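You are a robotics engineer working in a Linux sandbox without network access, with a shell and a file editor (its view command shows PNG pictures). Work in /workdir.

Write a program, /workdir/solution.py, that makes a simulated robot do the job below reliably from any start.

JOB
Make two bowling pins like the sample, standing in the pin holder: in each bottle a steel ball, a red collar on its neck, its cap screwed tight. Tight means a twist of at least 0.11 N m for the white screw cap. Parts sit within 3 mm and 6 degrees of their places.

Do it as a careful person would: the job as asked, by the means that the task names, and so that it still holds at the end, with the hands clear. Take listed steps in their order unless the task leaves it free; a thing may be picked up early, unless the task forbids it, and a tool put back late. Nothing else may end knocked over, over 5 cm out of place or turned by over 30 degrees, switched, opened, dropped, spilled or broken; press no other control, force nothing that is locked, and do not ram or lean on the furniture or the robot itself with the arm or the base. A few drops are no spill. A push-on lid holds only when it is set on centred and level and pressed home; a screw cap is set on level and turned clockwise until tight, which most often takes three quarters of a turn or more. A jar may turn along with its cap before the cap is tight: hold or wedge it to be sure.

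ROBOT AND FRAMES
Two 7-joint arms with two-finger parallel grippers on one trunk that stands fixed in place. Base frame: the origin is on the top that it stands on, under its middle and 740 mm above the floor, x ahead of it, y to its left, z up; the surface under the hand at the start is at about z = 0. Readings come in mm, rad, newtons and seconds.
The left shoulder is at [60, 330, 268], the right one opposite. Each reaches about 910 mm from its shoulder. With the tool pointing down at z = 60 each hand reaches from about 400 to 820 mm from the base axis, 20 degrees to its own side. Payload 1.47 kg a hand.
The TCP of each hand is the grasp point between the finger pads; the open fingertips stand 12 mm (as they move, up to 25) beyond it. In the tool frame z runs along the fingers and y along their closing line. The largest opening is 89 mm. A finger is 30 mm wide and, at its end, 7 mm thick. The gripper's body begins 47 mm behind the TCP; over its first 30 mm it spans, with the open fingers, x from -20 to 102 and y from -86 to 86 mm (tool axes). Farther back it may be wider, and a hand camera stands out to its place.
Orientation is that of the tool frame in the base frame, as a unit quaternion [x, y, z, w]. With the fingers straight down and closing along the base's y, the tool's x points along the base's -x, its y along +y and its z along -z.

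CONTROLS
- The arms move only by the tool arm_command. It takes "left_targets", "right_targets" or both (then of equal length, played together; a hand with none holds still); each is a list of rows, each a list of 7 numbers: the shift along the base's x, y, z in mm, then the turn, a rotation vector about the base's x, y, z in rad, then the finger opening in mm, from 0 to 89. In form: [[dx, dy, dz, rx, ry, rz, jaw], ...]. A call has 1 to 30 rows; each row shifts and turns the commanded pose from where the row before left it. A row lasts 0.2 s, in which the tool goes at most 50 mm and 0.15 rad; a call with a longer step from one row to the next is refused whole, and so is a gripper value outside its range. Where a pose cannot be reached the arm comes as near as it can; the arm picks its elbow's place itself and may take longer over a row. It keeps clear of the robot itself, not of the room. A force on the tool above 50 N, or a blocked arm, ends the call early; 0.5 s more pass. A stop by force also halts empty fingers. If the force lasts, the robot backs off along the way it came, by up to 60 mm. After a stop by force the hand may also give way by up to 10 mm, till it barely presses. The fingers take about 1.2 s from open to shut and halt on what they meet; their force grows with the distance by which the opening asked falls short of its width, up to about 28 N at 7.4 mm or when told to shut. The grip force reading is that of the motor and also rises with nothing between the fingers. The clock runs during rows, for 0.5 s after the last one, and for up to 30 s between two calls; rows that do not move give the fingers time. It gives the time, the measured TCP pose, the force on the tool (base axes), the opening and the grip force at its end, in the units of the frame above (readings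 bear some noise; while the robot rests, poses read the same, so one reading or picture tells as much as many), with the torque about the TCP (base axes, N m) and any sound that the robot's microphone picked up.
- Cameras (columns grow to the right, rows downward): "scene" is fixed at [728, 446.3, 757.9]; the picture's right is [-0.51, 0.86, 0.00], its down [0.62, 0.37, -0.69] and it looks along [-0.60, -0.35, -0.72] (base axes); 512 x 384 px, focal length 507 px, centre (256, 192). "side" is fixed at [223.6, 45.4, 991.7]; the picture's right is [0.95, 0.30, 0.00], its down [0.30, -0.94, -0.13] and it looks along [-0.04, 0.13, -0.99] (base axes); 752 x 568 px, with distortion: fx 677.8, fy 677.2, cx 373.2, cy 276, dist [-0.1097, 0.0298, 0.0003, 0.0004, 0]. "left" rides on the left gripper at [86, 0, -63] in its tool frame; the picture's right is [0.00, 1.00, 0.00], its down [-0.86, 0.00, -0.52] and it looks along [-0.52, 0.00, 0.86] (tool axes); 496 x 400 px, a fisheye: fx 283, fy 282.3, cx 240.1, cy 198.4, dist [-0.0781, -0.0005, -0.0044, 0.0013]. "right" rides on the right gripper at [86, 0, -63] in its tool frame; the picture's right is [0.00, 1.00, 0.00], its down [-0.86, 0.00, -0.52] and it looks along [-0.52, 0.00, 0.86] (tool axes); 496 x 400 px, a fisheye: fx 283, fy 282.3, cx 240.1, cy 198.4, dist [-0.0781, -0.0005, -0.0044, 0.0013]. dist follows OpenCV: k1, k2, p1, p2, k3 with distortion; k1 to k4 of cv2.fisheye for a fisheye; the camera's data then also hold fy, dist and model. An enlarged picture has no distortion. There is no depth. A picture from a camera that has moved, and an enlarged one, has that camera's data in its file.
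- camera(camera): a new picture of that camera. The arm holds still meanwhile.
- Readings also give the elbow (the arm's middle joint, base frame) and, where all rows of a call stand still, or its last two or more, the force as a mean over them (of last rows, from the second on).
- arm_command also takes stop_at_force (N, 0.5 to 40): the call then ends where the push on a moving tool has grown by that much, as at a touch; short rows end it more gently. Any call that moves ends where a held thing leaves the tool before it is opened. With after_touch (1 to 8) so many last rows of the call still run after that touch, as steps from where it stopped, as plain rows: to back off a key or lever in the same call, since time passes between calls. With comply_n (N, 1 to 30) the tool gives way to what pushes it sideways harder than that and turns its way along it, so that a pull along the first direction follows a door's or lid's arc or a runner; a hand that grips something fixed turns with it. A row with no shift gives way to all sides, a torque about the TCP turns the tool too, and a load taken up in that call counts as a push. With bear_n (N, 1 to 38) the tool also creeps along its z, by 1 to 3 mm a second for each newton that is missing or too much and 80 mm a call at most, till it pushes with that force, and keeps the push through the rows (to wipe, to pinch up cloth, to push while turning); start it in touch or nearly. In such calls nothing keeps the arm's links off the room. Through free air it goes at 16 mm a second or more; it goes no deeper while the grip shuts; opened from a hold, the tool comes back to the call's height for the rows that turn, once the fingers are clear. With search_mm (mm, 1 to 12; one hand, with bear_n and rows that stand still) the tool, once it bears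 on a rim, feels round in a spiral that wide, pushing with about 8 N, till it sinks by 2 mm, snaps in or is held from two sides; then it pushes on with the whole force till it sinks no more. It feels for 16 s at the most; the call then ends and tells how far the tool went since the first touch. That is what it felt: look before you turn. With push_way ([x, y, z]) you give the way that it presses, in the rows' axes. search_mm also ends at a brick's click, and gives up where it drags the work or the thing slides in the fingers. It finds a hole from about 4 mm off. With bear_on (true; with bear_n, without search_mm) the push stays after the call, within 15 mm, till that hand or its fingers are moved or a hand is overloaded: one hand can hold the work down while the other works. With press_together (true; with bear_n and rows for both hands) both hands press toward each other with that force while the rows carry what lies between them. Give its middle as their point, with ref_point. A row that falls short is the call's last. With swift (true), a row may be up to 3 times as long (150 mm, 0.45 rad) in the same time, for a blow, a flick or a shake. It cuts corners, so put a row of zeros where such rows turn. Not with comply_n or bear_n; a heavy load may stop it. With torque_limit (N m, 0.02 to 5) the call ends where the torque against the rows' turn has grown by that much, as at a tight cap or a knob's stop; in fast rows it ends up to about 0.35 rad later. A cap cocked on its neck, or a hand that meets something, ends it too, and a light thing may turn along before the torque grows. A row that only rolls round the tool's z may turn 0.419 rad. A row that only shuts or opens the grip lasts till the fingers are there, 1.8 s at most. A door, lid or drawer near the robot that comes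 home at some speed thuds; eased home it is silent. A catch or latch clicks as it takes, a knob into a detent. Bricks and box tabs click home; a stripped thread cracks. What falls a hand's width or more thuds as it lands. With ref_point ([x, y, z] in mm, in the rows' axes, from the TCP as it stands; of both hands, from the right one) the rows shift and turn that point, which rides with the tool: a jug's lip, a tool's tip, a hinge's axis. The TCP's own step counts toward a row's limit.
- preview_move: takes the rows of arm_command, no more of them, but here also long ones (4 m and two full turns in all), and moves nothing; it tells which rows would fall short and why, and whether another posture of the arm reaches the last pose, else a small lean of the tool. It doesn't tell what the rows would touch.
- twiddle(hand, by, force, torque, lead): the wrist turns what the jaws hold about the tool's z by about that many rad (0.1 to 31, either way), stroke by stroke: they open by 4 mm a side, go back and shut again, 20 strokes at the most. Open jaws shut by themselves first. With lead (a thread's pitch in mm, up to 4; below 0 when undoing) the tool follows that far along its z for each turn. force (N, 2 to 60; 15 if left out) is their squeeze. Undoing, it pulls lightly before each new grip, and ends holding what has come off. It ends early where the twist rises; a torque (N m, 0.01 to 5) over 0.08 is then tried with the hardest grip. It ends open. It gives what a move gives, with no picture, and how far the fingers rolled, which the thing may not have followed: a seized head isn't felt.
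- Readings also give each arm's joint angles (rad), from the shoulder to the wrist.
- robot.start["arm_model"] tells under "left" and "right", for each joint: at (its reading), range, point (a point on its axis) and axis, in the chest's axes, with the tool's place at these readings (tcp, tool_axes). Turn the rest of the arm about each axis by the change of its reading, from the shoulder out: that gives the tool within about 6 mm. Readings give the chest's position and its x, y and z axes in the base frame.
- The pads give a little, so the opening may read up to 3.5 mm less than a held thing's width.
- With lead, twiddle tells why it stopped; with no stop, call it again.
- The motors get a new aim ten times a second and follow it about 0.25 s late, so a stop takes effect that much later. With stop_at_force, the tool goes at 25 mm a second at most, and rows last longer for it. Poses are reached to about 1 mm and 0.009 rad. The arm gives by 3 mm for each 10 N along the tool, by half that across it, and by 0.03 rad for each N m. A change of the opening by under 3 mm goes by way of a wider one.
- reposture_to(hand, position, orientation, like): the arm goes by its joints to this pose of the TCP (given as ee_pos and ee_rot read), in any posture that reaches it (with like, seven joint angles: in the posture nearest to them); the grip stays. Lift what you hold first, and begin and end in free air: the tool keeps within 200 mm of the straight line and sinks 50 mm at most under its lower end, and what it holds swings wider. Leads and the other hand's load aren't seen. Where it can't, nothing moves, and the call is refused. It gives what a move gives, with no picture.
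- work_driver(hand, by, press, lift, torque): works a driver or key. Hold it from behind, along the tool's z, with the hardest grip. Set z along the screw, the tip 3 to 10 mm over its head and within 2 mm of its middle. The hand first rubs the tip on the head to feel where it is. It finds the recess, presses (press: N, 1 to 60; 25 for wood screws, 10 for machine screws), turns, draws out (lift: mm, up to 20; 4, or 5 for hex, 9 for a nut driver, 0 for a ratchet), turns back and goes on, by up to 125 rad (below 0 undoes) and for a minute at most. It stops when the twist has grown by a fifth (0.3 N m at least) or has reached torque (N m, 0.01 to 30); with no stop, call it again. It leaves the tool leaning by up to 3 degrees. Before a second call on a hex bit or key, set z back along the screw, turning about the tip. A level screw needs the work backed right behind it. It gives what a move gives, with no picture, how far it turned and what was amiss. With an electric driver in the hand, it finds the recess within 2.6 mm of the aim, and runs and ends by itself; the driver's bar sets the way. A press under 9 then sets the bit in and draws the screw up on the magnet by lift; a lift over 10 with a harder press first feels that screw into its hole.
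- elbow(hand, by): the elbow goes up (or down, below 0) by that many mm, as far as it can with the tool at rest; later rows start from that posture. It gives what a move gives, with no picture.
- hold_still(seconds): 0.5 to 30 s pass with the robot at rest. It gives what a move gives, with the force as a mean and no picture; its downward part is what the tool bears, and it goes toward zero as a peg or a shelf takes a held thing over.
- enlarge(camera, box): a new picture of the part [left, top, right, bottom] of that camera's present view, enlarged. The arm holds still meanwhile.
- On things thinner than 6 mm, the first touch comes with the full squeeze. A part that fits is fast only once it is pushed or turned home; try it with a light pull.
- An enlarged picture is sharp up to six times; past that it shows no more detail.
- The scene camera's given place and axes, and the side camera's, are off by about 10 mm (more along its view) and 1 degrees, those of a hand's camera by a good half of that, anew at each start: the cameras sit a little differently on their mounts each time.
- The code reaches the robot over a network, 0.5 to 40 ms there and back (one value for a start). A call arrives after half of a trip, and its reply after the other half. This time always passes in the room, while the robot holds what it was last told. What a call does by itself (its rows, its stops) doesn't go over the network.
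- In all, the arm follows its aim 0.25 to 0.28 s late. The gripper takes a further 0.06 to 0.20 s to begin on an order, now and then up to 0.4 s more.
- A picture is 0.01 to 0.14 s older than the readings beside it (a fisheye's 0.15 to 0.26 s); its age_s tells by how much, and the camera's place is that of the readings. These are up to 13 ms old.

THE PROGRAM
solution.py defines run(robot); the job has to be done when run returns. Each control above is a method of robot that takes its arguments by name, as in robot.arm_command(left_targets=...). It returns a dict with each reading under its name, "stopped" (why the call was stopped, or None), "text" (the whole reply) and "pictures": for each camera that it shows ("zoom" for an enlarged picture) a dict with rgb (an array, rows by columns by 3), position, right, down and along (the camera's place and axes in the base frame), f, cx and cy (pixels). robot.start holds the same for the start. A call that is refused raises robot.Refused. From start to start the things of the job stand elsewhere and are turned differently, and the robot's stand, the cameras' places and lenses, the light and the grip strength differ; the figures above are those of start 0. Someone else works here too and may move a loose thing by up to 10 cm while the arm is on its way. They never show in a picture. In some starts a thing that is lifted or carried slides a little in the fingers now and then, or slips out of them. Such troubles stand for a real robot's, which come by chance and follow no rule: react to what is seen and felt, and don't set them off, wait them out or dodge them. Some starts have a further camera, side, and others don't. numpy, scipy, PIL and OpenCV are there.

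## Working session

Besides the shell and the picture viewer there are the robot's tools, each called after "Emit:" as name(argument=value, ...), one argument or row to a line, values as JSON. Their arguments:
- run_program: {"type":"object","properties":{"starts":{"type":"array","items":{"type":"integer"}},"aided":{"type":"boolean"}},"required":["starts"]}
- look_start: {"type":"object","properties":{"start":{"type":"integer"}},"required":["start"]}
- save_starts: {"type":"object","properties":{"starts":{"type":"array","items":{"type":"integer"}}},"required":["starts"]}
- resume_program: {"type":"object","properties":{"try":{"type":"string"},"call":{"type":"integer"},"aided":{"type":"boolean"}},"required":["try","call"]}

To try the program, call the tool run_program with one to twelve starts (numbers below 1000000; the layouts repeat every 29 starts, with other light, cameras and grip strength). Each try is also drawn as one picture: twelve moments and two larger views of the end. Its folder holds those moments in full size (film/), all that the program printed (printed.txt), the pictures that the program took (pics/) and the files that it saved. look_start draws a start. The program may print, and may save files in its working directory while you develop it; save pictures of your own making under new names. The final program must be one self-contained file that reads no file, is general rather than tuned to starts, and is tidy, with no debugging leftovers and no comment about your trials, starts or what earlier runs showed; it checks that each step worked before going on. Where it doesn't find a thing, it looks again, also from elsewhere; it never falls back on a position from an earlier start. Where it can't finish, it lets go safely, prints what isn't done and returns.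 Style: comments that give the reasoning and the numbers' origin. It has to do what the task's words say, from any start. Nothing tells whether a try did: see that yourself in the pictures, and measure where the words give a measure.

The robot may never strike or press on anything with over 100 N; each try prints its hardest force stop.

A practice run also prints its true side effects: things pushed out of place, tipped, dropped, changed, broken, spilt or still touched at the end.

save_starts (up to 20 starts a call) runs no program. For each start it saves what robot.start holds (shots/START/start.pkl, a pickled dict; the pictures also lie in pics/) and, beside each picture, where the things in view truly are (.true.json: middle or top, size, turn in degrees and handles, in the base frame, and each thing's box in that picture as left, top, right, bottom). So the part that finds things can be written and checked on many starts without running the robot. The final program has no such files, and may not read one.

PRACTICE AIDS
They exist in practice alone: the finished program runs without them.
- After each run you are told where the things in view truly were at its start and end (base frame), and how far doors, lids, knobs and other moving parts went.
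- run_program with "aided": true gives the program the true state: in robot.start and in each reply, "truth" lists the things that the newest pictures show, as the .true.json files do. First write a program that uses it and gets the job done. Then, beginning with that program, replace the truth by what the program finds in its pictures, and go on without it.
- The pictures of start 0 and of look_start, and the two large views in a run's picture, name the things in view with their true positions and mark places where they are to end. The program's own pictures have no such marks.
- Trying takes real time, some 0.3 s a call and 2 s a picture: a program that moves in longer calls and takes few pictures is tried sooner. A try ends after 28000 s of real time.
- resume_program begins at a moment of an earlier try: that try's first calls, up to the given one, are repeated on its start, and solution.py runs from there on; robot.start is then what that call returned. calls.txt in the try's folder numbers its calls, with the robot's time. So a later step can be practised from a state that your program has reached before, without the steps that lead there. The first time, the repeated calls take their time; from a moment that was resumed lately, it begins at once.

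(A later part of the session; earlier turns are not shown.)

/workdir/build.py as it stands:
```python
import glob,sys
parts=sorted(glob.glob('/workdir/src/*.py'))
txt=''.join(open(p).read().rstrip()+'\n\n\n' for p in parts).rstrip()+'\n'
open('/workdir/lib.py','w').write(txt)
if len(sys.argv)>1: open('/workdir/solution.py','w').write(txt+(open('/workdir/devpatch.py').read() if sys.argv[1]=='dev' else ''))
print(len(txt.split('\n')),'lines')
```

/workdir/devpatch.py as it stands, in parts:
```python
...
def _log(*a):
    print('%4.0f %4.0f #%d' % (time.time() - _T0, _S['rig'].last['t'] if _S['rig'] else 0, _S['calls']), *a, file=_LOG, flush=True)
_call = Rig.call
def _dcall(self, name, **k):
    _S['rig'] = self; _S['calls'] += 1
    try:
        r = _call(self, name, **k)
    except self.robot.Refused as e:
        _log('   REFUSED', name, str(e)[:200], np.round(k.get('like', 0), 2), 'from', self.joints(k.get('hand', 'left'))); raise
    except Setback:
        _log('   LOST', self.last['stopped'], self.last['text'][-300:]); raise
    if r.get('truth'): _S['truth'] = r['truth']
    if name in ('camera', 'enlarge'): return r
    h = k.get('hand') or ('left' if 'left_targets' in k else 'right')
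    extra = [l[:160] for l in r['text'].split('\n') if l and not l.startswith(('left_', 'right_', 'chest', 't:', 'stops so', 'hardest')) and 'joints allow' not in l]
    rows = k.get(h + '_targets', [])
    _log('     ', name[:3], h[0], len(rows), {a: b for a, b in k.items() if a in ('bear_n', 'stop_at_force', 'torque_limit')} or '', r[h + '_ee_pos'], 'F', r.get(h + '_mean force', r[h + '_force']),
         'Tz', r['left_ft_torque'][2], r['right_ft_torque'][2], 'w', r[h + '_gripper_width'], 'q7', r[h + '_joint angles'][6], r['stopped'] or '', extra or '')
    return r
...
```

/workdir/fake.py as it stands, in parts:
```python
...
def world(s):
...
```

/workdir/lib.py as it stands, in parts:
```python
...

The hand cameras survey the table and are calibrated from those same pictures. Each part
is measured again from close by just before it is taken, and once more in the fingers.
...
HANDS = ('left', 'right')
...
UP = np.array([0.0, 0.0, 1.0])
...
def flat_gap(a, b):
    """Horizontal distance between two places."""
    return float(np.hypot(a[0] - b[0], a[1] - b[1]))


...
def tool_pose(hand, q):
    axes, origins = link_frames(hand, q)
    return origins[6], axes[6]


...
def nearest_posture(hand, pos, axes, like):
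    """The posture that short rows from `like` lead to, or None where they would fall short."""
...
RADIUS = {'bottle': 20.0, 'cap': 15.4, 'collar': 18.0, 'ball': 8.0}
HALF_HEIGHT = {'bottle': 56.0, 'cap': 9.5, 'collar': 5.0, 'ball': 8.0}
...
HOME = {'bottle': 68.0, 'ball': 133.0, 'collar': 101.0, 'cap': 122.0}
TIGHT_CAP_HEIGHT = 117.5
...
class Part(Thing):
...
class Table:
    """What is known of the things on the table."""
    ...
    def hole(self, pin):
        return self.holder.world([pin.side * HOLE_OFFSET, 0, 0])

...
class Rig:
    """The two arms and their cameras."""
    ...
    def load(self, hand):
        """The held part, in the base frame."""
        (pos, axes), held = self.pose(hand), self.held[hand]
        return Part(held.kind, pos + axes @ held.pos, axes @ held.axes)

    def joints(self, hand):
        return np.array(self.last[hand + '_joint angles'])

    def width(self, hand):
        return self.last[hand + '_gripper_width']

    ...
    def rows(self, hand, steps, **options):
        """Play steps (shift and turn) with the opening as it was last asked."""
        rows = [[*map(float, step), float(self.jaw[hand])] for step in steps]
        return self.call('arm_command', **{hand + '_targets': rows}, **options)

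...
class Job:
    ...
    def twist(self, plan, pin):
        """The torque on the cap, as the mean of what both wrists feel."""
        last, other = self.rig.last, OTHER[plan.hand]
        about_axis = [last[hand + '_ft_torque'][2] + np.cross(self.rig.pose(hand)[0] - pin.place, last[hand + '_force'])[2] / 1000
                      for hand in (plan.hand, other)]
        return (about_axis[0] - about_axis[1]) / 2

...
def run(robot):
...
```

```bash
cd /workdir && export OMP_NUM_THREADS=1 OPENBLAS_NUM_THREADS=1; cat > dry.py <<'EOF'
# kinematic dry run with ideal perception
from fake import *; import lib, copy
lib.time.sleep=lambda s:None
class Bot:
    class Refused(Exception): pass
    def __init__(s,start):
        s.start=start; s.q={h:np.array(start[h+'_joint angles']) for h in HANDS}; s.w={h:88. for h in HANDS}; s.size=0; s.turned=0; s.n={'rep':0,'arm':0,'pic':0}; s.job=None; s.minrow=np.full(3,99.)
    def reply(s,stopped=None):
        r={'stopped':stopped,'t':0,'text':''}
        for h in HANDS:
            p,A=tool_pose(h,s.q[h]); tq=max(0,s.turned-9.2)*0.55*(1 if p[2]>100 else -1)
            r.update({h+'_ee_pos':p.tolist(),h+'_ee_rot':Rotation.from_matrix(A).as_quat().tolist(),h+'_joint angles':s.q[h].tolist(),h+'_gripper_width':s.w[h],h+'_force':[0,0,0],h+'_ft_torque':[0,0,tq]})
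        return r
    def reposture_to(s,hand,position,orientation,like): s.q[hand]=np.array(like); s.n['rep']+=1; return s.reply()
    def arm_command(s,left_targets=None,right_targets=None,ref_point=None,bear_n=None,torque_limit=None,**k):
        h='left' if left_targets else 'right'; rows=np.array(left_targets or right_targets); p,A=tool_pose(h,s.q[h]); s.n['arm']+=1
        assert len(rows)<=30 and np.linalg.norm(rows[:,:3],axis=1).max()<=50 and np.linalg.norm(rows[:,3:6],axis=1).max()<=0.15 and 0<=rows[0,6]<=89,rows
        ref=np.array(ref_point or [0,0,0.])
        if bear_n and not abs(rows[:,5]).any():
            L=s.job.rig.load(h); onpin=any(flat_gap(L.pos,x.place)<5 for x in s.job.table.pins); rows[0,2]=(HOME[L.kind] if onpin else 6+HALF_HEIGHT[L.kind])-L.pos[2]
        for r in rows:
            R=Rotation.from_rotvec(r[3:6]).as_matrix(); p=p+ref+r[:3]-R@ref; ref=R@ref; A=R@A
            q=nearest_posture(h,p,A,s.q[h])
            if q is None: print('   short',h,p); break
            s.q[h]=q
            if bear_n and r[5]:
                s.turned-=r[5]
                if torque_limit and s.turned>9.45: break
        s.w[h]=rows[0,6] or s.size
        return s.reply()
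    def camera(s,camera): s.n['pic']+=1; return {'pictures':{camera:s.start['pictures'][camera]}}
    def enlarge(s,camera,box):
        s.n['pic']+=1
        if not(0<=box[0]<box[2]<=496 and 0<=box[1]<box[3]<=400): print('box',box)
        return {'pictures':{'zoom':s.start['pictures'][camera]}}
lib.fit=lambda *a:(0.9,100)
_clasp=Job.clasp
def clasp(self,hand,kind): self.rig.robot.size=2*RADIUS[kind]-0.3; _clasp(self,hand,kind)
Job.clasp=clasp
Job.inspect=lambda self,hand,pin,kind: Part(kind,pin.place+(TIGHT_CAP_HEIGHT if self.rig.robot.turned>9 else HOME[kind])*UP)
_t=Job.tighten
def tighten(self,pin): self.rig.robot.turned=0; _t(self,pin); self.rig.robot.turned=0
Job.tighten=tighten
_aside=Job.set_aside
def aside(self,h): print('   aside',self.rig.held[h].kind); _aside(self,h)
Job.set_aside=aside
_init=Job.__init__
def init(self,robot): _init(self,robot); robot.job=self
Job.__init__=init
for s in map(int,sys.argv[1:]):
    t,rig=world(s); t0=time.time()
    def update(self,views):
        if not self.slabs: self.slabs,self.sample,self.loose,self.domes=t.slabs,t.sample,t.loose,t.domes
        for pin in self.pins: pin.place=self.hole(pin)
        self.known=True
    Table.update=update
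    b=Bot(rig.robot.start); print(s,end=': '); run(b); print('    ',b.n,'%.0fs'%(time.time()-t0),flush=True)
EOF
python3 build.py; (python3 dry.py 20 12 > /tmp/a.txt 2>&1 &) ; python3 dry.py 0 19 2>&1 | tail -30; sleep 10; cat /tmp/a.txt | tail -30
```

```text
1652 lines
0: Both pins are made.
     {'rep': 44, 'arm': 185, 'pic': 30} 24s
19: Both pins are made.
     {'rep': 48, 'arm': 181, 'pic': 30} 25s
20:    aside cap
Both pins are made.
     {'rep': 49, 'arm': 192, 'pic': 31} 29s
12: Both pins are made.
     {'rep': 54, 'arm': 196, 'pic': 30} 29s
```

```bash
cd /workdir && python3 - <<'EOF'
p='devpatch.py'; s=open(p).read()
s=s.replace("    _S['rig'] = self; _S['calls'] += 1\n","    _S['rig'] = self; _S['calls'] += 1\n    if _os.path.exists('/workdir/STOP') or _os.path.exists('STOP'): raise _Stop()\n")
s=s.replace("_call = Rig.call\n","class _Stop(Exception): pass\n_run = run\ndef run(robot):\n    try: _run(robot)\n    except _Stop: print('stopped by hand')\n    _log('END')\n_call = Rig.call\n")
open(p,'w').write(s)
EOF
rm -f STOP; python3 build.py dev
```

```text
1652 lines
```

Emit:
run_program(
  starts=[0,12,8,3],
  aided=true,
)

```text
start 0: the program ran to its end; ended at 971 s after 555 calls; force stops 0; side effects: none; picture: runs/026_start0/film.png
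truly, at the start (base frame, mm): empty white bottle middle [165.0, 276.0, 56.0], turned 17.0 degrees; steel ball middle [282.0, 435.0, 8.0], turned 57.0 degrees; red collar middle [421.0, 133.0, 9.0], turned -120.0 degrees; empty white bottle middle [149.0, 149.0, 56.0], turned 64.0 degrees; steel ball middle [317.0, 404.0, 14.0], turned -59.0 degrees; red collar middle [400.0, 259.0, 11.0], turned 12.0 degrees; white screw cap middle [298.0, 42.0, 16.0], turned -175.0 degrees; white screw cap middle [348.0, -55.0, 16.0], turned -148.0 degrees; pin work board middle [310.0, 160.0, 73.0], turned 90.0 degrees; red t-shirt middle [348.0, 580.0, 22.0]; pin holder middle [270.0, 160.0, 15.0], turned 90.0 degrees; green long-sleeved shirt middle [319.0, -251.0, 26.0]; folded t-shirt middle [89.0, 550.0, 31.0], turned 91.0 degrees; folded t-shirt middle [90.0, 558.0, 10.0], turned 89.0 degrees
truly, at the end (base frame, mm): empty white bottle middle [270.0, 204.0, 68.0], turned 16.0 degrees; steel ball middle [270.0, 204.0, 24.0], turned 5.0 degrees; red collar middle [271.0, 116.0, 101.0], turned -151.0 degrees; empty white bottle middle [270.0, 116.0, 68.0], turned 67.0 degrees; steel ball middle [270.0, 116.0, 24.0], turned -156.0 degrees; red collar middle [400.0, 259.0, 11.0], turned 12.0 degrees; white screw cap middle [298.0, 42.0, 16.0], turned -175.0 degrees; white screw cap middle [348.0, -55.0, 16.0], turned -147.0 degrees; pin work board middle [310.0, 160.0, 73.0], turned 90.0 degrees; pin holder middle [270.0, 160.0, 15.0], turned 90.0 degrees; green long-sleeved shirt middle [319.0, -251.0, 26.0]
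Setback: the fingers met something on their way to the bottle
Setback: the fingers met something on their way to the bottle
Setback: the left hand did not get hold of the collar
Setback: the collar does not sit in its place
Setback: no ball was found
Setback: no ball was found
Setback: no ball was found
Setback: no ball was found
Setback: no ball was found
Setback: no ball was found
Setback: no ball was found
Setback: no ball was found
Setback: no ball was found
Setback: no ball was found
Not done for one pin: put the ball in, put the collar in, put the cap in, tighten the cap
Not done for one pin: put the collar in, put the cap in, tighten the cap

start 12: the program ran to its end; ended at 995 s after 592 calls; force stops 0; side effects: none; picture: runs/026_start12/film.png
truly, at the start (base frame, mm): empty white bottle middle [117.0, 111.0, 56.0], turned -165.0 degrees; steel ball middle [225.0, 475.0, 14.0], turned 85.0 degrees; red collar middle [31.0, 464.0, 5.0], turned -146.0 degrees; empty white bottle middle [84.0, 216.0, 56.0], turned -154.0 degrees; steel ball middle [258.0, 584.0, 8.0], turned 2.0 degrees; red collar middle [113.0, 407.0, 5.0], turned -95.0 degrees; white screw cap middle [379.0, 388.0, 10.0], turned 10.0 degrees; white screw cap middle [326.0, 239.0, 16.0], turned 13.0 degrees; folded t-shirt middle [39.0, 700.0, 31.0], turned 91.0 degrees; green long-sleeved shirt middle [269.0, -101.0, 26.0]; folded t-shirt middle [40.0, 708.0, 10.0], turned 89.0 degrees; pin work board middle [260.0, 310.0, 73.0], turned 90.0 degrees; red t-shirt middle [298.0, 730.0, 22.0]; pin holder middle [220.0, 310.0, 15.0], turned 90.0 degrees
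truly, at the end (base frame, mm): empty white bottle middle [218.0, 267.0, 68.0], turned -165.0 degrees; steel ball middle [218.0, 267.0, 24.0], turned 166.0 degrees; red collar middle [293.0, 200.0, 24.0], turned -148.0 degrees; empty white bottle middle [318.0, 160.0, 25.0], turned 31.0 degrees; steel ball middle [340.0, 125.0, 17.0], turned -155.0 degrees; red collar middle [121.0, 217.0, 5.0], turned -35.0 degrees; white screw cap middle [379.0, 388.0, 10.0], turned 10.0 degrees; white screw cap middle [319.0, 279.0, 16.0], turned -6.0 degrees; red t-shirt middle [298.0, 730.0, 22.0]; green long-sleeved shirt middle [269.0, -101.0, 26.0]
Setback: the left hand fell short: out of reach
Setback: the collar does not sit in its place
Setback: the collar slipped out of the right hand
Setback: the fingers met something on their way to the collar
Setback: the collar does not sit in its place
Setback: the bottle is no longer where it was seen
Setback: no bottle was found
Setback: no hand can get at the bottle
Not done for one pin: put the collar in, put the cap in, tighten the cap
Not done for one pin: put the bottle in, put the ball in, put the collar in, put the cap in, tighten the cap

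start 8: the program ran to its end; ended at 806 s after 459 calls; force stops 0; side effects: none; picture: runs/026_start8/film.png
truly, at the start (base frame, mm): empty white bottle middle [471.0, 98.0, 19.0], turned 97.0 degrees; steel ball middle [147.0, 167.0, 8.0], turned -159.0 degrees; red collar middle [447.0, 133.0, 5.0], turned 109.0 degrees; empty white bottle middle [324.0, -22.0, 62.0], turned -174.0 degrees; steel ball middle [296.0, 378.0, 14.0], turned 177.0 degrees; red collar middle [400.0, 262.0, 11.0], turned 152.0 degrees; white screw cap middle [289.0, 429.0, 10.0], turned 113.0 degrees; white screw cap middle [132.0, 191.0, 10.0], turned -112.0 degrees; pin work board middle [310.0, 160.0, 73.0], turned 90.0 degrees; pin holder middle [270.0, 160.0, 15.0], turned 90.0 degrees; red t-shirt middle [348.0, 580.0, 22.0]; green long-sleeved shirt middle [319.0, -251.0, 26.0]; folded t-shirt middle [89.0, 550.0, 31.0], turned 91.0 degrees; folded t-shirt middle [90.0, 558.0, 10.0], turned 89.0 degrees
truly, at the end (base frame, mm): empty white bottle middle [270.0, 203.0, 68.0], turned -54.0 degrees; steel ball middle [270.0, 116.0, 24.0], turned -116.0 degrees; red collar middle [270.0, 116.0, 101.0], turned 108.0 degrees; empty white bottle middle [270.0, 116.0, 68.0], turned -167.0 degrees; steel ball middle [270.0, 203.0, 24.0], turned -1.0 degrees; red collar middle [400.0, 262.0, 11.0], turned 152.0 degrees; white screw cap middle [289.0, 429.0, 10.0], turned 113.0 degrees; white screw cap middle [132.0, 192.0, 10.0], turned -112.0 degrees; pin work board middle [310.0, 160.0, 73.0], turned 90.0 degrees; pin holder middle [270.0, 160.0, 15.0], turned 90.0 degrees; green long-sleeved shirt middle [319.0, -251.0, 26.0]
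Setback: the collar does not sit in its place
Setback: no ball was found
Setback: no ball was found
Setback: no ball was found
Setback: no ball was found
Setback: no ball was found
Setback: the bottle is no longer where it was seen
Setback: no ball was found
Setback: no ball was found
Setback: the bottle is no longer where it was seen
Setback: no ball was found
Setback: no ball was found
Setback: the bottle is no longer where it was seen
Setback: no ball was found
Not done for one pin: put the ball in, put the collar in, put the cap in, tighten the cap
Not done for one pin: put the collar in, put the cap in, tighten the cap

start 3: the program ran to its end; ended at 840 s after 472 calls; force stops 0; side effects: none; picture: runs/026_start3/film.png
truly, at the start (base frame, mm): empty white bottle middle [403.0, 145.0, 56.0], turned -33.0 degrees; steel ball middle [275.0, 322.0, 24.0], turned 157.0 degrees; red collar middle [265.0, 310.0, 11.0], turned 90.0 degrees; empty white bottle middle [416.0, 240.0, 56.0], turned -29.0 degrees; steel ball middle [319.0, 102.0, 14.0], turned 108.0 degrees; red collar middle [363.0, 328.0, 10.0], turned 77.0 degrees; white screw cap middle [325.0, 10.0, 16.0], turned -15.0 degrees; white screw cap middle [96.0, 141.0, 10.0], turned 164.0 degrees; red t-shirt middle [298.0, 530.0, 22.0]; pin work board middle [260.0, 110.0, 73.0], turned 90.0 degrees; pin holder middle [220.0, 110.0, 15.0], turned 90.0 degrees
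truly, at the end (base frame, mm): empty white bottle middle [221.0, 68.0, 68.0], turned -48.0 degrees; steel ball middle [220.0, 152.0, 24.0], turned 112.0 degrees; red collar middle [222.0, 68.0, 101.0], turned 90.0 degrees; empty white bottle middle [220.0, 152.0, 68.0], turned -50.0 degrees; steel ball middle [221.0, 68.0, 24.0], turned 3.0 degrees; red collar middle [363.0, 328.0, 10.0], turned 77.0 degrees; white screw cap middle [325.0, 10.0, 16.0], turned -15.0 degrees; white screw cap middle [96.0, 141.0, 10.0], turned 164.0 degrees; pin work board middle [260.0, 110.0, 73.0], turned 90.0 degrees; pin holder middle [220.0, 110.0, 15.0], turned 90.0 degrees; green long-sleeved shirt middle [269.0, -301.0, 26.0]
Setback: the collar does not sit in its place
Setback: no ball was found
Setback: no ball was found
Setback: no ball was found
Setback: no ball was found
Setback: no ball was found
Setback: no ball was found
Setback: no ball was found
Setback: no ball was found
Setback: no ball was found
Setback: no ball was found
Setback: no ball was found
Setback: no ball was found
Setback: no ball was found
Not done for one pin: put the ball in, put the collar in, put the cap in, tighten the cap
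Not done for one pin: put the collar in, put the cap in, tighten the cap
```

```bash
cd /workdir; sed -n 18,135p runs/026_start8/log.txt | cut -c1-215
```

```text
  93   51 #22       rep r 0  [323.5, -22.8, 164.6] F [0.3, 0.2, -0.1] Tz -0.02 0.01 w 59.9 q7 1.539  
  96   51 #23    fit measure<take v9 bottle 1.00/199 [323.3 -22.5  62. ] moved [-0.4  0.6  0. ] tilt 0.0 ('true', [324.0, -22.0, 62.0], 0)
  97   52 #24       arm r 2  [322.9, -22.9, 149.8] F [-0.3, 0.1, 0.0] Tz 0.04 0.0 w 59.9 q7 1.543  
 101   56 #25       arm r 17 {'stop_at_force': 6.0} [323.0, -23.4, 83.3] F [0.2, -0.6, -0.5] Tz -0.03 0.01 w 59.9 q7 1.578  
 102   57 #26       arm r 2  [323.9, -22.4, 80.6] F [-0.4, 0.1, 0.3] Tz 0.0 -0.01 w 59.9 q7 1.58  
 105   59 #27       arm r 1  [323.8, -22.4, 80.5] F [0.14, -0.17, 0.16] Tz 0.02 0.02 w 39.6 q7 1.58  
 107   60 #28       arm r 4  [322.8, -21.9, 105.7] F [0.4, -1.0, -0.1] Tz 0.01 -0.01 w 39.6 q7 1.569  
 109   62 #29       arm r 4  [323.8, -24.0, 179.7] F [0.5, -0.7, -0.1] Tz -0.01 0.0 w 39.6 q7 1.543  
 109   62 #29 fit_in right pin-1:0
 112   64 #30       rep r 0  [270.5, 115.0, 130.7] F [0.7, 0.6, -0.4] Tz 0.01 -0.02 w 39.6 q7 1.656  
 115   64 #31    fit aim<fit_in v10 bottle 0.73/422 [269.6 114.5 112.8] moved [-0.6 -0.7  0.7] tilt 0.5 ('true', [270.0, 115.0, 112.0], 0)
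 115   64 #31    fit locate<aim v10 holder 0.96/135 [269.1 159.4   0. ] moved [-0.5  0.3  0. ] tilt 0.0 ('true', [270.0, 160.0, 15.0], 0)
 119   66 #32       arm r 3  [270.0, 117.4, 104.5] F [-0.4, -0.4, -0.3] Tz 0.0 -0.02 w 39.6 q7 1.648  
 121   67 #33       arm r 2  [269.3, 116.3, 103.2] F [0.0, 0.4, 0.1] Tz -0.02 -0.02 w 39.6 q7 1.649  
 123   68 #34       arm r 2  [270.2, 117.4, 101.5] F [0.1, -0.3, 0.5] Tz 0.01 -0.01 w 39.6 q7 1.648  
 124   69 #35       arm r 2  [269.4, 116.3, 102.6] F [0.5, 0.9, -0.2] Tz 0.0 0.02 w 39.6 q7 1.649  
 126   70 #36       arm r 2  [270.1, 117.4, 101.5] F [0.4, -0.5, 0.2] Tz 0.01 -0.02 w 39.6 q7 1.648  
 127   71 #37       arm r 2  [270.0, 117.3, 101.5] F [0.0, -0.1, -0.1] Tz 0.01 -0.01 w 39.6 q7 1.648  
 128   72 #38       arm r 2  [270.0, 117.3, 101.5] F [-0.9, 0.1, -0.5] Tz 0.01 0.03 w 39.6 q7 1.648  
 130   73 #39       arm r 2  [270.6, 116.2, 102.7] F [-0.3, 0.1, 0.1] Tz -0.03 -0.01 w 39.6 q7 1.646  
 132   74 #40       arm r 2  [269.8, 116.8, 101.6] F [0.0, 0.9, -0.3] Tz 0.01 0.0 w 39.6 q7 1.649  
 136   76 #41       arm r 8 {'bear_n': 4.0} [269.7, 116.9, 88.0] F [0.25, 0.1, -0.02] Tz 0.0 0.02 w 39.6 q7 1.649  
 140   78 #42       arm r 8 {'bear_n': 4.0} [269.8, 117.7, 86.5] F [-0.39, -0.6, 3.3] Tz -0.01 0.01 w 39.6 q7 1.651  
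 142   79 #43       arm r 1  [269.8, 117.5, 86.4] F [-0.32, -0.09, 0.43] Tz 0.0 0.02 w 53.7 q7 1.649  
 144   81 #44       arm r 5  [269.9, 117.3, 123.2] F [0.2, 0.0, 0.0] Tz -0.01 -0.01 w 53.7 q7 1.651  
 146   82 #45       arm r 3  [269.7, 116.9, 172.4] F [0.1, 0.0, 0.1] Tz 0.02 0.05 w 53.7 q7 1.653  
 146   82 #45 is_home pin-1:0 bottle right
 148   82 #46    fit inspect<is_home v11 bottle 0.47/462 [267.8 117.   78.8] moved [-1.2  0.7 -1.2] tilt 1.7 ('true', [269.0, 118.0, 68.0], 0)
 148   82 #46    fit inspect<is_home v11 bottle 0.56/457 [267.3 117.4  68.5] moved [-1.7  1.   0.5] tilt 0.9 ('true', [269.0, 118.0, 68.0], 0)
 148   82 #46 advance pin1:0
 149   82 #46 take left lean -75 open 60 cost 1.2  ('bottle', [470.0, 97.0, 20.0])
 153   86 #47       rep r 0  [418.1, -383.5, 330.7] F [0.4, -0.3, 0.5] Tz 0.0 -0.01 w 53.7 q7 1.66  
 154   87 #48       arm l 1  [423.1, 636.8, 286.1] F [0.13, 0.12, -0.07] Tz -0.01 -0.02 w 60.0 q7 -2.555  
 159   92 #49       rep l 0  [501.0, 100.5, 113.5] F [-0.1, 0.3, 0.7] Tz 0.01 -0.03 w 60.0 q7 0.478  
 161   92 #50    fit measure<take v12 bottle 1.00/173 [472.4  97.7  20. ] moved [2.3 1.1 0. ] tilt 90.0 ('true', [471.0, 98.0, 19.0], 90)
 163   93 #51       arm l 2  [498.0, 100.8, 99.3] F [0.7, -0.8, -1.0] Tz 0.0 0.03 w 60.0 q7 0.473  
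 167   97 #52       arm l 17 {'stop_at_force': 6.0} [482.7, 99.8, 34.2] F [-0.1, 0.4, 0.2] Tz 0.04 0.02 w 60.0 q7 0.464  
 168   98 #53       arm l 2  [482.1, 98.9, 32.4] F [-0.5, 0.7, -0.6] Tz 0.01 -0.01 w 60.0 q7 0.466  
 169   99 #54       arm l 2  [482.2, 99.0, 32.5] F [-0.1, 0.2, -0.6] Tz 0.05 0.05 w 60.0 q7 0.466  
 170  100 #55       arm l 2  [480.9, 98.6, 31.3] F [0.5, 0.0, -0.1] Tz -0.02 0.0 w 60.0 q7 0.468  
 173  102 #56       arm l 1  [481.0, 98.7, 31.3] F [0.28, -0.16, 0.07] Tz 0.04 0.01 w 39.7 q7 0.468  
 175  103 #57       arm l 4  [481.6, 98.1, 56.1] F [-0.1, 1.3, 0.8] Tz 0.02 -0.04 w 39.7 q7 0.475  
 178  104 #58       arm l 4  [503.5, 101.4, 128.5] F [0.4, 0.7, -0.3] Tz 0.02 0.02 w 39.7 q7 0.48  
 178  104 #58 fit_in left pin1:0
 180  105 #59       rep l 0  [502.9, 101.8, 199.1] F [0.9, -0.3, 0.1] Tz 0.02 0.01 w 39.7 q7 0.499  
 181  105 #60    REFUSED reposture_to it found no way there; nothing moved [-0.5  0.8  0.9  2.  -0.   1.8 -2.6] from [0.4 0.3 0.  1.7 0.1 1.4 0.5]
 185  108 #61       rep l 0  [382.3, 167.9, 98.9] F [0.7, -0.1, -0.3] Tz -0.01 -0.03 w 39.7 q7 -1.042  
 189  110 #62       rep l 0  [280.6, 202.2, 120.5] F [-0.4, 0.5, -0.2] Tz 0.0 0.02 w 39.7 q7 -2.564  
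 192  110 #63    fit aim<fit_in v13 bottle 0.75/412 [268.5 203.2 111.4] moved [-0.8  1.1 -0.5] tilt 1.0 ('true', [268.0, 202.0, 110.0], 2)
 192  110 #63    fit locate<aim v13 holder 0.89/45 [270.3 160.9   0. ] moved [1.2 1.5 0. ] tilt 0.0 ('true', [270.0, 160.0, 15.0], 0)
 194  112 #64       arm l 3  [282.0, 202.5, 96.4] F [0.2, 0.9, 0.2] Tz 0.04 0.01 w 39.7 q7 -2.564  
 196  113 #65       arm l 2  [282.4, 203.1, 94.1] F [-0.2, -0.1, 0.7] Tz 0.02 -0.02 w 39.7 q7 -2.566  
 197  114 #66       arm l 2  [282.4, 203.4, 93.2] F [0.3, -0.4, 0.5] Tz -0.01 -0.04 w 39.7 q7 -2.566  
 199  115 #67       arm l 2  [282.0, 202.3, 94.2] F [0.1, 0.2, 0.1] Tz 0.0 0.01 w 39.7 q7 -2.564  
 200  116 #68       arm l 2  [282.5, 203.3, 93.3] F [-0.7, 0.1, -0.2] Tz 0.0 0.03 w 39.7 q7 -2.566  
 202  117 #69       arm l 2  [281.9, 202.4, 93.3] F [-0.5, -0.6, -0.2] Tz -0.01 -0.02 w 39.7 q7 -2.564  
 204  118 #70       arm l 2  [282.0, 202.4, 93.3] F [-0.3, 0.6, 0.0] Tz 0.0 -0.02 w 39.7 q7 -2.564  
 205  118 #71       arm l 2  [282.4, 203.4, 93.0] F [-0.1, 0.0, 0.5] Tz -0.02 0.01 w 39.7 q7 -2.566  
 206  119 #72       arm l 2  [282.4, 203.3, 93.0] F [0.2, 0.5, 0.8] Tz -0.04 -0.01 w 39.7 q7 -2.566  
 210  122 #73       arm l 8 {'bear_n': 4.0} [282.7, 202.9, 85.1] F [-0.04, -0.04, -0.12] Tz 0.01 0.03 w 39.7 q7 -2.566  
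 214  124 #74       arm l 8 {'bear_n': 4.0} [282.6, 202.7, 78.8] F [-0.09, 0.04, 0.38] Tz -0.03 0.02 w 39.7 q7 -2.566  
 218  126 #75       arm l 8 {'bear_n': 4.0} [282.7, 202.7, 78.7] F [-0.08, 0.58, 4.05] Tz -0.04 0.01 w 39.7 q7 -2.566  
 220  127 #76       arm l 1  [282.7, 202.7, 78.7] F [0.03, 0.08, 0.09] Tz 0.02 0.01 w 54.2 q7 -2.566  
 222  129 #77       arm l 5  [315.9, 203.3, 92.6] F [-0.6, 0.0, 0.4] Tz -0.01 0.03 w 54.2 q7 -2.557  
 223  130 #78       arm l 3  [340.7, 202.9, 118.9] F [-0.2, -0.2, -0.2] Tz 0.0 0.02 w 54.2 q7 -2.545  
 223  130 #78 is_home pin1:0 bottle left
 226  130 #79    fit inspect<is_home v14 bottle 0.49/472 [269.8 203.7  79.2] moved [-0.5 -0.2 -0.8] tilt 1.5 ('true', [270.0, 203.0, 68.0], 0)
 226  130 #79    fit inspect<is_home v14 bottle 0.51/468 [268.9 203.8  68.9] moved [-1.4 -0.1  0.9] tilt 1.1 ('true', [270.0, 203.0, 68.0], 0)
 226  130 #79 advance pin-1:1
 227  130 #79 take right lean 0 open 36 cost 0.5  ('ball', [146.0, 165.0, 8.0])
 232  135 #80       rep l 0  [423.0, 636.9, 286.1] F [-0.3, -0.5, -1.1] Tz 0.04 -0.01 w 54.2 q7 -2.529  
 234  137 #81       arm r 1  [417.3, -384.0, 330.7] F [-0.01, -0.18, 0.03] Tz -0.03 0.02 w 35.6 q7 1.656  
 236  140 #82       rep r 0  [288.2, 34.5, 229.8] F [0.6, -0.2, 0.5] Tz -0.01 0.02 w 35.6 q7 2.443  
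 238  141 #83       rep r 0  [146.0, 164.5, 111.7] F [-0.6, 0.2, -0.2] Tz 0.0 -0.01 w 35.6 q7 2.454  
 240  141 #84    fit measure<take v15 ball 0.64/33 [145.9 166.8   8. ] moved [0.2 2.1 0. ] tilt 0.0 ('true', [147.0, 167.0, 8.0], 106)
 241  142 #85       arm r 3  [145.6, 165.5, 76.8] F [0.1, 0.5, -0.4] Tz -0.02 -0.01 w 35.6 q7 2.445  
 245  145 #86       arm r 12 {'stop_at_force': 6.0} [145.5, 167.8, 30.0] F [-0.3, -0.4, -0.1] Tz 0.02 -0.02 w 35.6 q7 2.452  
 246  146 #87       arm r 2  [145.8, 166.5, 28.2] F [-0.2, -0.8, 0.4] Tz -0.01 0.03 w 35.6 q7 2.452  
 248  147 #88       arm r 1  [145.8, 166.5, 28.2] F [-0.04, -0.21, 0.1] Tz -0.01 0.0 w 16.0 q7 2.452  
 250  149 #89       arm r 4  [145.9, 167.4, 52.0] F [-0.3, 0.1, -0.3] Tz 0.0 0.02 w 16.0 q7 2.452  
 252  150 #90       arm r 4  [146.4, 166.2, 127.0] F [-0.4, 0.0, -0.7] Tz 0.01 -0.01 w 16.0 q7 2.449  
 252  150 #90 fit_in right pin-1:1
 256  152 #91       rep r 0  [268.4, 116.8, 183.2] F [1.1, -0.3, 0.2] Tz -0.02 -0.04 w 16.0 q7 2.187  
 258  152 #92    fit aim<fit_in v16 ball 0.77/44 [267.7 115.6 164.4] moved [-0.6 -1.3  1.4] tilt 0.2 ('true', [268.0, 117.0, 163.0], 109)
 259  152 #92    fit locate<aim v16 bottle 0.72/446 [268.1 117.1  68. ] moved [-0.9  0.7  0. ] tilt 0.0 ('true', [269.0, 118.0, 68.0], 0)
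 262  155 #93       arm r 3  [269.6, 118.4, 159.5] F [-0.4, -0.2, -0.3] Tz 0.02 -0.01 w 16.0 q7 2.189  
 264  156 #94       arm r 2  [269.2, 117.7, 155.3] F [0.6, 0.1, 0.2] Tz 0.0 0.01 w 16.0 q7 2.19  
 265  156 #95       arm r 2  [269.2, 117.7, 155.4] F [-0.1, 0.3, -0.1] Tz 0.0 0.0 w 16.0 q7 2.19  
 266  157 #96       arm r 2  [268.3, 118.3, 155.5] F [0.1, -0.1, -0.2] Tz 0.0 0.01 w 16.0 q7 2.192  
 268  158 #97       arm r 2  [268.5, 118.2, 154.2] F [0.0, -0.1, -0.3] Tz -0.01 0.05 w 16.0 q7 2.192  
 269  159 #98       arm r 2  [268.5, 118.3, 154.3] F [-1.1, -0.4, 1.0] Tz 0.01 0.02 w 16.0 q7 2.192  
 270  160 #99       arm r 2  [269.3, 117.6, 155.3] F [-0.2, 0.1, -0.5] Tz -0.01 -0.02 w 16.0 q7 2.19  
 272  161 #100       arm r 2  [269.8, 118.8, 155.2] F [-0.4, 0.5, 0.9] Tz 0.02 -0.02 w 16.0 q7 2.19  
 273  162 #101       arm r 2  [268.3, 118.3, 154.8] F [0.2, 0.8, 0.5] Tz 0.02 0.02 w 16.0 q7 2.192  
 275  163 #102       arm r 2  [269.3, 117.7, 152.9] F [0.3, -0.4, -0.3] Tz 0.03 0.01 w 16.0 q7 2.19  
 277  164 #103       arm r 2  [268.3, 118.3, 151.5] F [0.8, 0.2, 0.1] Tz 0.0 0.04 w 16.0 q7 2.192  
 278  165 #104       arm r 1  [268.3, 118.3, 151.5] F [0.2, -0.06, 0.2] Tz 0.01 -0.05 w 30.5 q7 2.192  ['heard: thud']
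 280  166 #105       arm r 5  [268.5, 118.7, 191.0] F [-0.1, -0.1, 0.2] Tz -0.01 0.0 w 30.5 q7 2.189  
 282  168 #106       arm r 3  [269.0, 116.6, 237.1] F [0.8, 0.6, 0.0] Tz -0.02 0.0 w 30.5 q7 2.185  
 282  168 #106 is_home pin-1:1 ball right
 283  168 #107       rep l 0  [422.9, 637.1, 286.3] F [0.3, 0.1, -0.2] Tz 0.0 0.01 w 54.2 q7 -2.513  
 284  170 #108       rep r 0  [218.8, 202.6, 201.7] F [0.3, -0.1, 0.0] Tz 0.0 -0.03 w 30.5 q7 2.121  
 287  170 #109    fit locate<holds_ball v17 bottle 1.00/32 [268.  116.1  68. ] moved [-0.1 -1.   0. ] tilt 0.0 ('true', [269.0, 117.0, 68.0], 0)
 287  170 #109 advance pin1:1
 289  170 #109 take left lean -15 open 36 cost 0.3  ('ball', [296.0, 378.0, 14.0])
 294  175 #110       rep r 0  [417.6, -382.9, 329.8] F [-0.1, -0.5, 0.1] Tz 0.03 0.01 w 30.5 q7 2.124  
 296  176 #111       arm l 1  [423.1, 636.9, 286.3] F [0.09, -0.04, -0.05] Tz 0.0 0.04 w 36.0 q7 -2.513  
 300  179 #112       rep l 0  [307.5, 398.1, 118.3] F [0.3, -0.3, -0.2] Tz 0.01 0.01 w 36.0 q7 -2.566  
 303  179 #113    fit measure<take v18 ball 0.66/29 [295.9 377.4  14. ] moved [-0.2 -0.4  0. ] tilt 0.0 ('true', [296.0, 378.0, 14.0], 0)
 304  181 #114       arm l 3  [302.4, 390.3, 85.2] F [0.1, -0.2, 0.3] Tz -0.04 -0.02 w 36.0 q7 -2.578  
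 308  184 #115       arm l 12 {'stop_at_force': 6.0} [297.3, 378.1, 37.9] F [0.5, -0.3, -0.3] Tz 0.01 -0.01 w 36.0 q7 -2.625  
 309  185 #116       arm l 2  [297.5, 378.4, 36.0] F [-0.7, -0.4, 0.1] Tz -0.03 -0.04 w 36.0 q7 -2.628  
 311  186 #117       arm l 2  [297.0, 379.0, 35.1] F [0.6, 0.3, -0.1] Tz -0.03 0.04 w 36.0 q7 -2.632  
 312  186 #118       arm l 2  [296.4, 378.0, 36.2] F [-0.5, 0.3, -0.4] Tz -0.02 0.0 w 36.0 q7 -2.628  
 314  188 #119       arm l 1  [296.4, 378.0, 36.1] F [0.06, 0.35, -0.07] Tz 0.01 -0.01 w 16.0 q7 -2.628  
 316  189 #120       arm l 4  [296.9, 379.0, 61.6] F [0.6, 0.3, 0.2] Tz -0.02 0.01 w 16.0 q7 -2.587  
 318  190 #121       arm l 4  [307.3, 397.0, 132.2] F [0.5, -0.5, -0.9] Tz 0.0 -0.01 w 16.0 q7 -2.548  
 318  190 #121 fit_in left pin1:1
```

```bash
cd /workdir && cat > lg.sh <<'EOF'
#!/bin/bash
# lg.sh run [from] [to]: the log without the moves
grep -v '^ *[0-9]* *[0-9]* #[0-9]*       \(arm\|rep\)' runs/$1/log.txt | sed -n "${2:-1},${3:-999}p" | sed "s/('true', /(/; s/  */ /g" | cut -c1-${W:-170}
EOF
chmod +x lg.sh; ./lg.sh 026_start8 38 52; echo; ./lg.sh 026_start0 1 12;  grep -B7 -m2 'SETBACK in take' runs/026_start0/log.txt | cut -c1-220; grep -B9 -m1 'did not get hold' runs/026_start0/log.txt | cut -c1-200; echo; grep -B6 -m1 'fell short' runs/026_start12/log.txt | cut -c1-300
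```

```text
 355 212 #143 advance pin-1:2
 356 212 #143 take left lean 0 open 56 cost 0.0 ('collar', [446.0, 132.0, 5.0])
 363 216 #146 fit measure<take v21 collar 0.89/106 [447.6 132.8 5. ] moved [1.1 1.3 0. ] tilt 0.0 ([447.0, 133.0, 5.0], 0)
 375 225 #151 fit_in left pin-1:2
 383 227 #153 fit aim<fit_in v22 collar 0.54/180 [267.9 116.4 163.7] moved [-0.2 1. 2.6] tilt 7.0 ([267.0, 116.0, 166.0], 1)
 383 227 #153 fit locate<aim v22 bottle 0.85/388 [269.7 117.3 68. ] moved [1.7 1.2 0. ] tilt 0.0 ([269.0, 117.0, 68.0], 0)
 417 242 #163 is_home pin-1:2 collar left
 420 242 #164 fit inspect<is_home v23 collar 0.11/169 [271.6 118.6 127.2] moved [ 2. 1.2 -1.8] tilt 7.0 ([270.0, 116.0, 101.0], 0)
 420 242 #164 fit inspect<is_home v23 collar 1.00/123 [268.3 116.6 104.7] moved [-1.4 -0.7 3.7] tilt 0.2 ([270.0, 116.0, 101.0], 0)
 420 242 #164 SETBACK in advance the collar does not sit in its place
 420 242 #164 back_off
 426 248 #165 survey 0.45
 484 274 #182 found [('cap', [131.0, 191.0, 10.0], 0), ('cap', [289.0, 428.0, 10.0], 0), ('col', [400.0, 261.0, 11.0], 0)] [0, 2] [269.8 159. 0. ]
 484 274 #182 advance pin-1:0
 484 274 #182 is_home pin-1:0 bottle

 0 0 #0 survey 0.0
 75 31 #19 found [('bot', [148.0, 149.0, 56.0], 0), ('bot', [165.0, 276.0, 56.0], 0), ('cap', [297.0, 41.0, 16.0], 0), ('cap', [347.0, -56.0, 16.0], 0), ('col', [420.0, 1
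 75 31 #19 advance pin-1:0
 77 31 #19 take right lean 0 open 60 cost 0.0 ('bottle', [148.0, 149.0, 56.0])
 100 53 #23 fit measure<take v9 bottle 0.99/191 [147.6 148.4 56. ] moved [-0.7 -1. 0. ] tilt 0.0 ([149.0, 149.0, 56.0], 0)
 114 64 #29 fit_in right pin-1:0
 120 65 #31 fit aim<fit_in v10 bottle 0.51/416 [266.5 118.4 109.5] moved [-2.1 2. -2.3] tilt 2.5 ([269.0, 117.0, 112.0], 0)
 120 65 #31 fit locate<aim v10 holder 0.96/95 [269.1 158.9 0. ] moved [-0.3 -0.9 0. ] tilt 0.0 ([270.0, 160.0, 15.0], 0)
 140 77 #40 is_home pin-1:0 bottle right
 143 77 #41 fit inspect<is_home v11 bottle 0.48/464 [268.1 115.5 77.3] moved [-0.7 -0.4 -2.7] tilt 1.0 ([270.0, 116.0, 68.0], 0)
 143 77 #41 fit inspect<is_home v11 bottle 0.60/460 [267.7 115.9 68.5] moved [-1.2 0. 0.5] tilt 0.7 ([270.0, 116.0, 68.0], 0)
 143 77 #41 advance pin1:0
 145   77 #41 take right lean 15 open 60 cost 0.7  ('bottle', [165.0, 276.0, 56.0])
 149   82 #42       rep l 0  [423.8, 636.9, 286.6] F [0.5, 1.1, -0.5] Tz -0.01 0.03 w 88.8 q7 -2.538  
 151   82 #43       arm r 1  [272.9, 111.0, 172.4] F [0.19, 0.18, -0.02] Tz 0.01 0.01 w 59.9 q7 2.133  
 153   84 #44       rep r 0  [169.0, 251.9, 155.2] F [0.7, -0.3, -0.6] Tz -0.02 0.0 w 59.9 q7 2.656  
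 155   84 #45    fit measure<take v12 bottle 1.00/200 [163.7 275.   56. ] moved [-1.1 -1.4  0. ] tilt 0.0 ('true', [165.0, 276.0, 56.0], 0)
 156   85 #46       arm r 2  [166.7, 254.4, 142.1] F [-0.2, -0.4, 1.2] Tz 0.03 -0.01 w 59.9 q7 2.656  
 160   89 #47       arm r 17 {'stop_at_force': 6.0} [165.4, 270.0, 80.8] F [-0.1, -0.6, 0.1] Tz 0.04 -0.01 w 59.9 q7 2.641  ["right hand out of reach, approached as far as the arm can: row 16 (row 16: the arm would meet 
 160   89 #47 SETBACK in take the fingers met something on their way to the bottle
--
 230  126 #70 take right lean 15 open 60 cost 0.7  ('bottle', [165.0, 276.0, 56.0])
 238  136 #71       rep l 0  [423.7, 636.7, 286.4] F [0.0, -0.6, -0.5] Tz 0.0 0.03 w 88.8 q7 1.136  
 239  137 #72       arm r 1  [417.8, -383.1, 330.6] F [-0.17, 0.31, 0.12] Tz -0.03 -0.02 w 59.9 q7 -2.515  
 245  142 #73       rep r 0  [188.5, 284.4, 155.3] F [-0.4, 0.5, -1.0] Tz 0.01 0.01 w 59.9 q7 0.899  
 248  142 #74    fit measure<take v21 bottle 0.92/201 [164.3 274.9  56. ] moved [-0.4 -1.3  0. ] tilt 0.0 ('true', [165.0, 276.0, 56.0], 0)
 249  144 #75       arm r 2  [185.2, 282.6, 141.6] F [-1.2, -0.5, 0.2] Tz 0.02 0.03 w 59.9 q7 0.902  
 254  147 #76       arm r 17 {'stop_at_force': 6.0} [171.7, 277.3, 92.0] F [-0.5, -0.8, -0.3] Tz -0.01 0.01 w 59.9 q7 0.876  ["right hand out of reach, approached as far as the arm can: row 13 (row 13: the arm would meet
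 254  147 #76 SETBACK in take the fingers met something on their way to the bottle
 577  326 #195 advance pin-1:2
 578  326 #195 take left lean 0 open 56 cost 0.1  ('collar', [421.0, 132.0, 9.0])
 581  329 #196       arm l 1  [369.2, 204.4, 201.3] F [0.27, -0.16, -0.21] Tz 0.0 0.02 w 56.0 q7 -2.553  
 584  331 #197       rep l 0  [445.6, 132.7, 112.2] F [-0.5, 0.9, -0.7] Tz 0.02 0.01 w 56.0 q7 -2.759  
 587  331 #198    fit measure<take v40 collar 0.80/104 [421.4 133.8   9.1] moved [0.7 1.7 0. ] tilt 13.5 ('true', [421.0, 133.0, 9.0], 12)
 589  333 #199       arm l 3  [438.3, 134.8, 77.3] F [0.8, 0.6, 1.3] Tz 0.01 0.03 w 56.0 q7 -2.768  
 592  336 #200       arm l 12 {'stop_at_force': 6.0} [426.4, 133.5, 34.1] F [0.1, 0.6, -0.5] Tz 0.01 0.03 w 56.0 q7 -2.765  
 594  336 #201       arm l 2  [426.4, 133.8, 31.1] F [0.3, -0.4, 0.4] Tz -0.02 -0.03 w 56.0 q7 -2.766  
 595  338 #202       arm l 1  [426.4, 134.1, 30.9] F [-0.01, 0.02, 0.14] Tz -0.04 0.01 w 0.3 q7 -2.759  
 595  338 #202 SETBACK in take the left hand did not get hold of the collar

 351  210 #135       arm l 3  [134.1, 442.3, 64.8] F [-0.2, 0.6, 0.1] Tz 0.0 0.01 w 56.2 q7 2.508  
 355  213 #136       arm l 12 {'stop_at_force': 6.0} [118.3, 414.4, 31.7] F [0.2, 0.3, -0.5] Tz 0.01 0.01 w 56.2 q7 2.494  
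 356  214 #137       arm l 2  [117.2, 414.0, 29.7] F [0.5, 0.6, -0.2] Tz -0.01 0.01 w 56.2 q7 2.491  
 357  215 #138       arm l 2  [116.9, 412.8, 29.6] F [0.4, -0.3, -0.3] Tz -0.06 0.0 w 56.2 q7 2.492  
 359  216 #139       arm l 1  [117.0, 412.8, 29.6] F [-0.3, 0.01, 0.25] Tz -0.03 0.01 w 37.0 q7 2.492  
 360  217 #140       arm l 4  [116.6, 412.9, 36.6] F [0.2, 0.6, 0.0] Tz -0.03 0.01 w 37.0 q7 2.496  ["left hand out of reach, approached as far as the arm can: row 2 (row 2: the arm would meet the robot's body; short by 8.0 mm and 0.0 rad)"]
 360  217 #140 SETBACK in take the left hand fell short: out of reach
```

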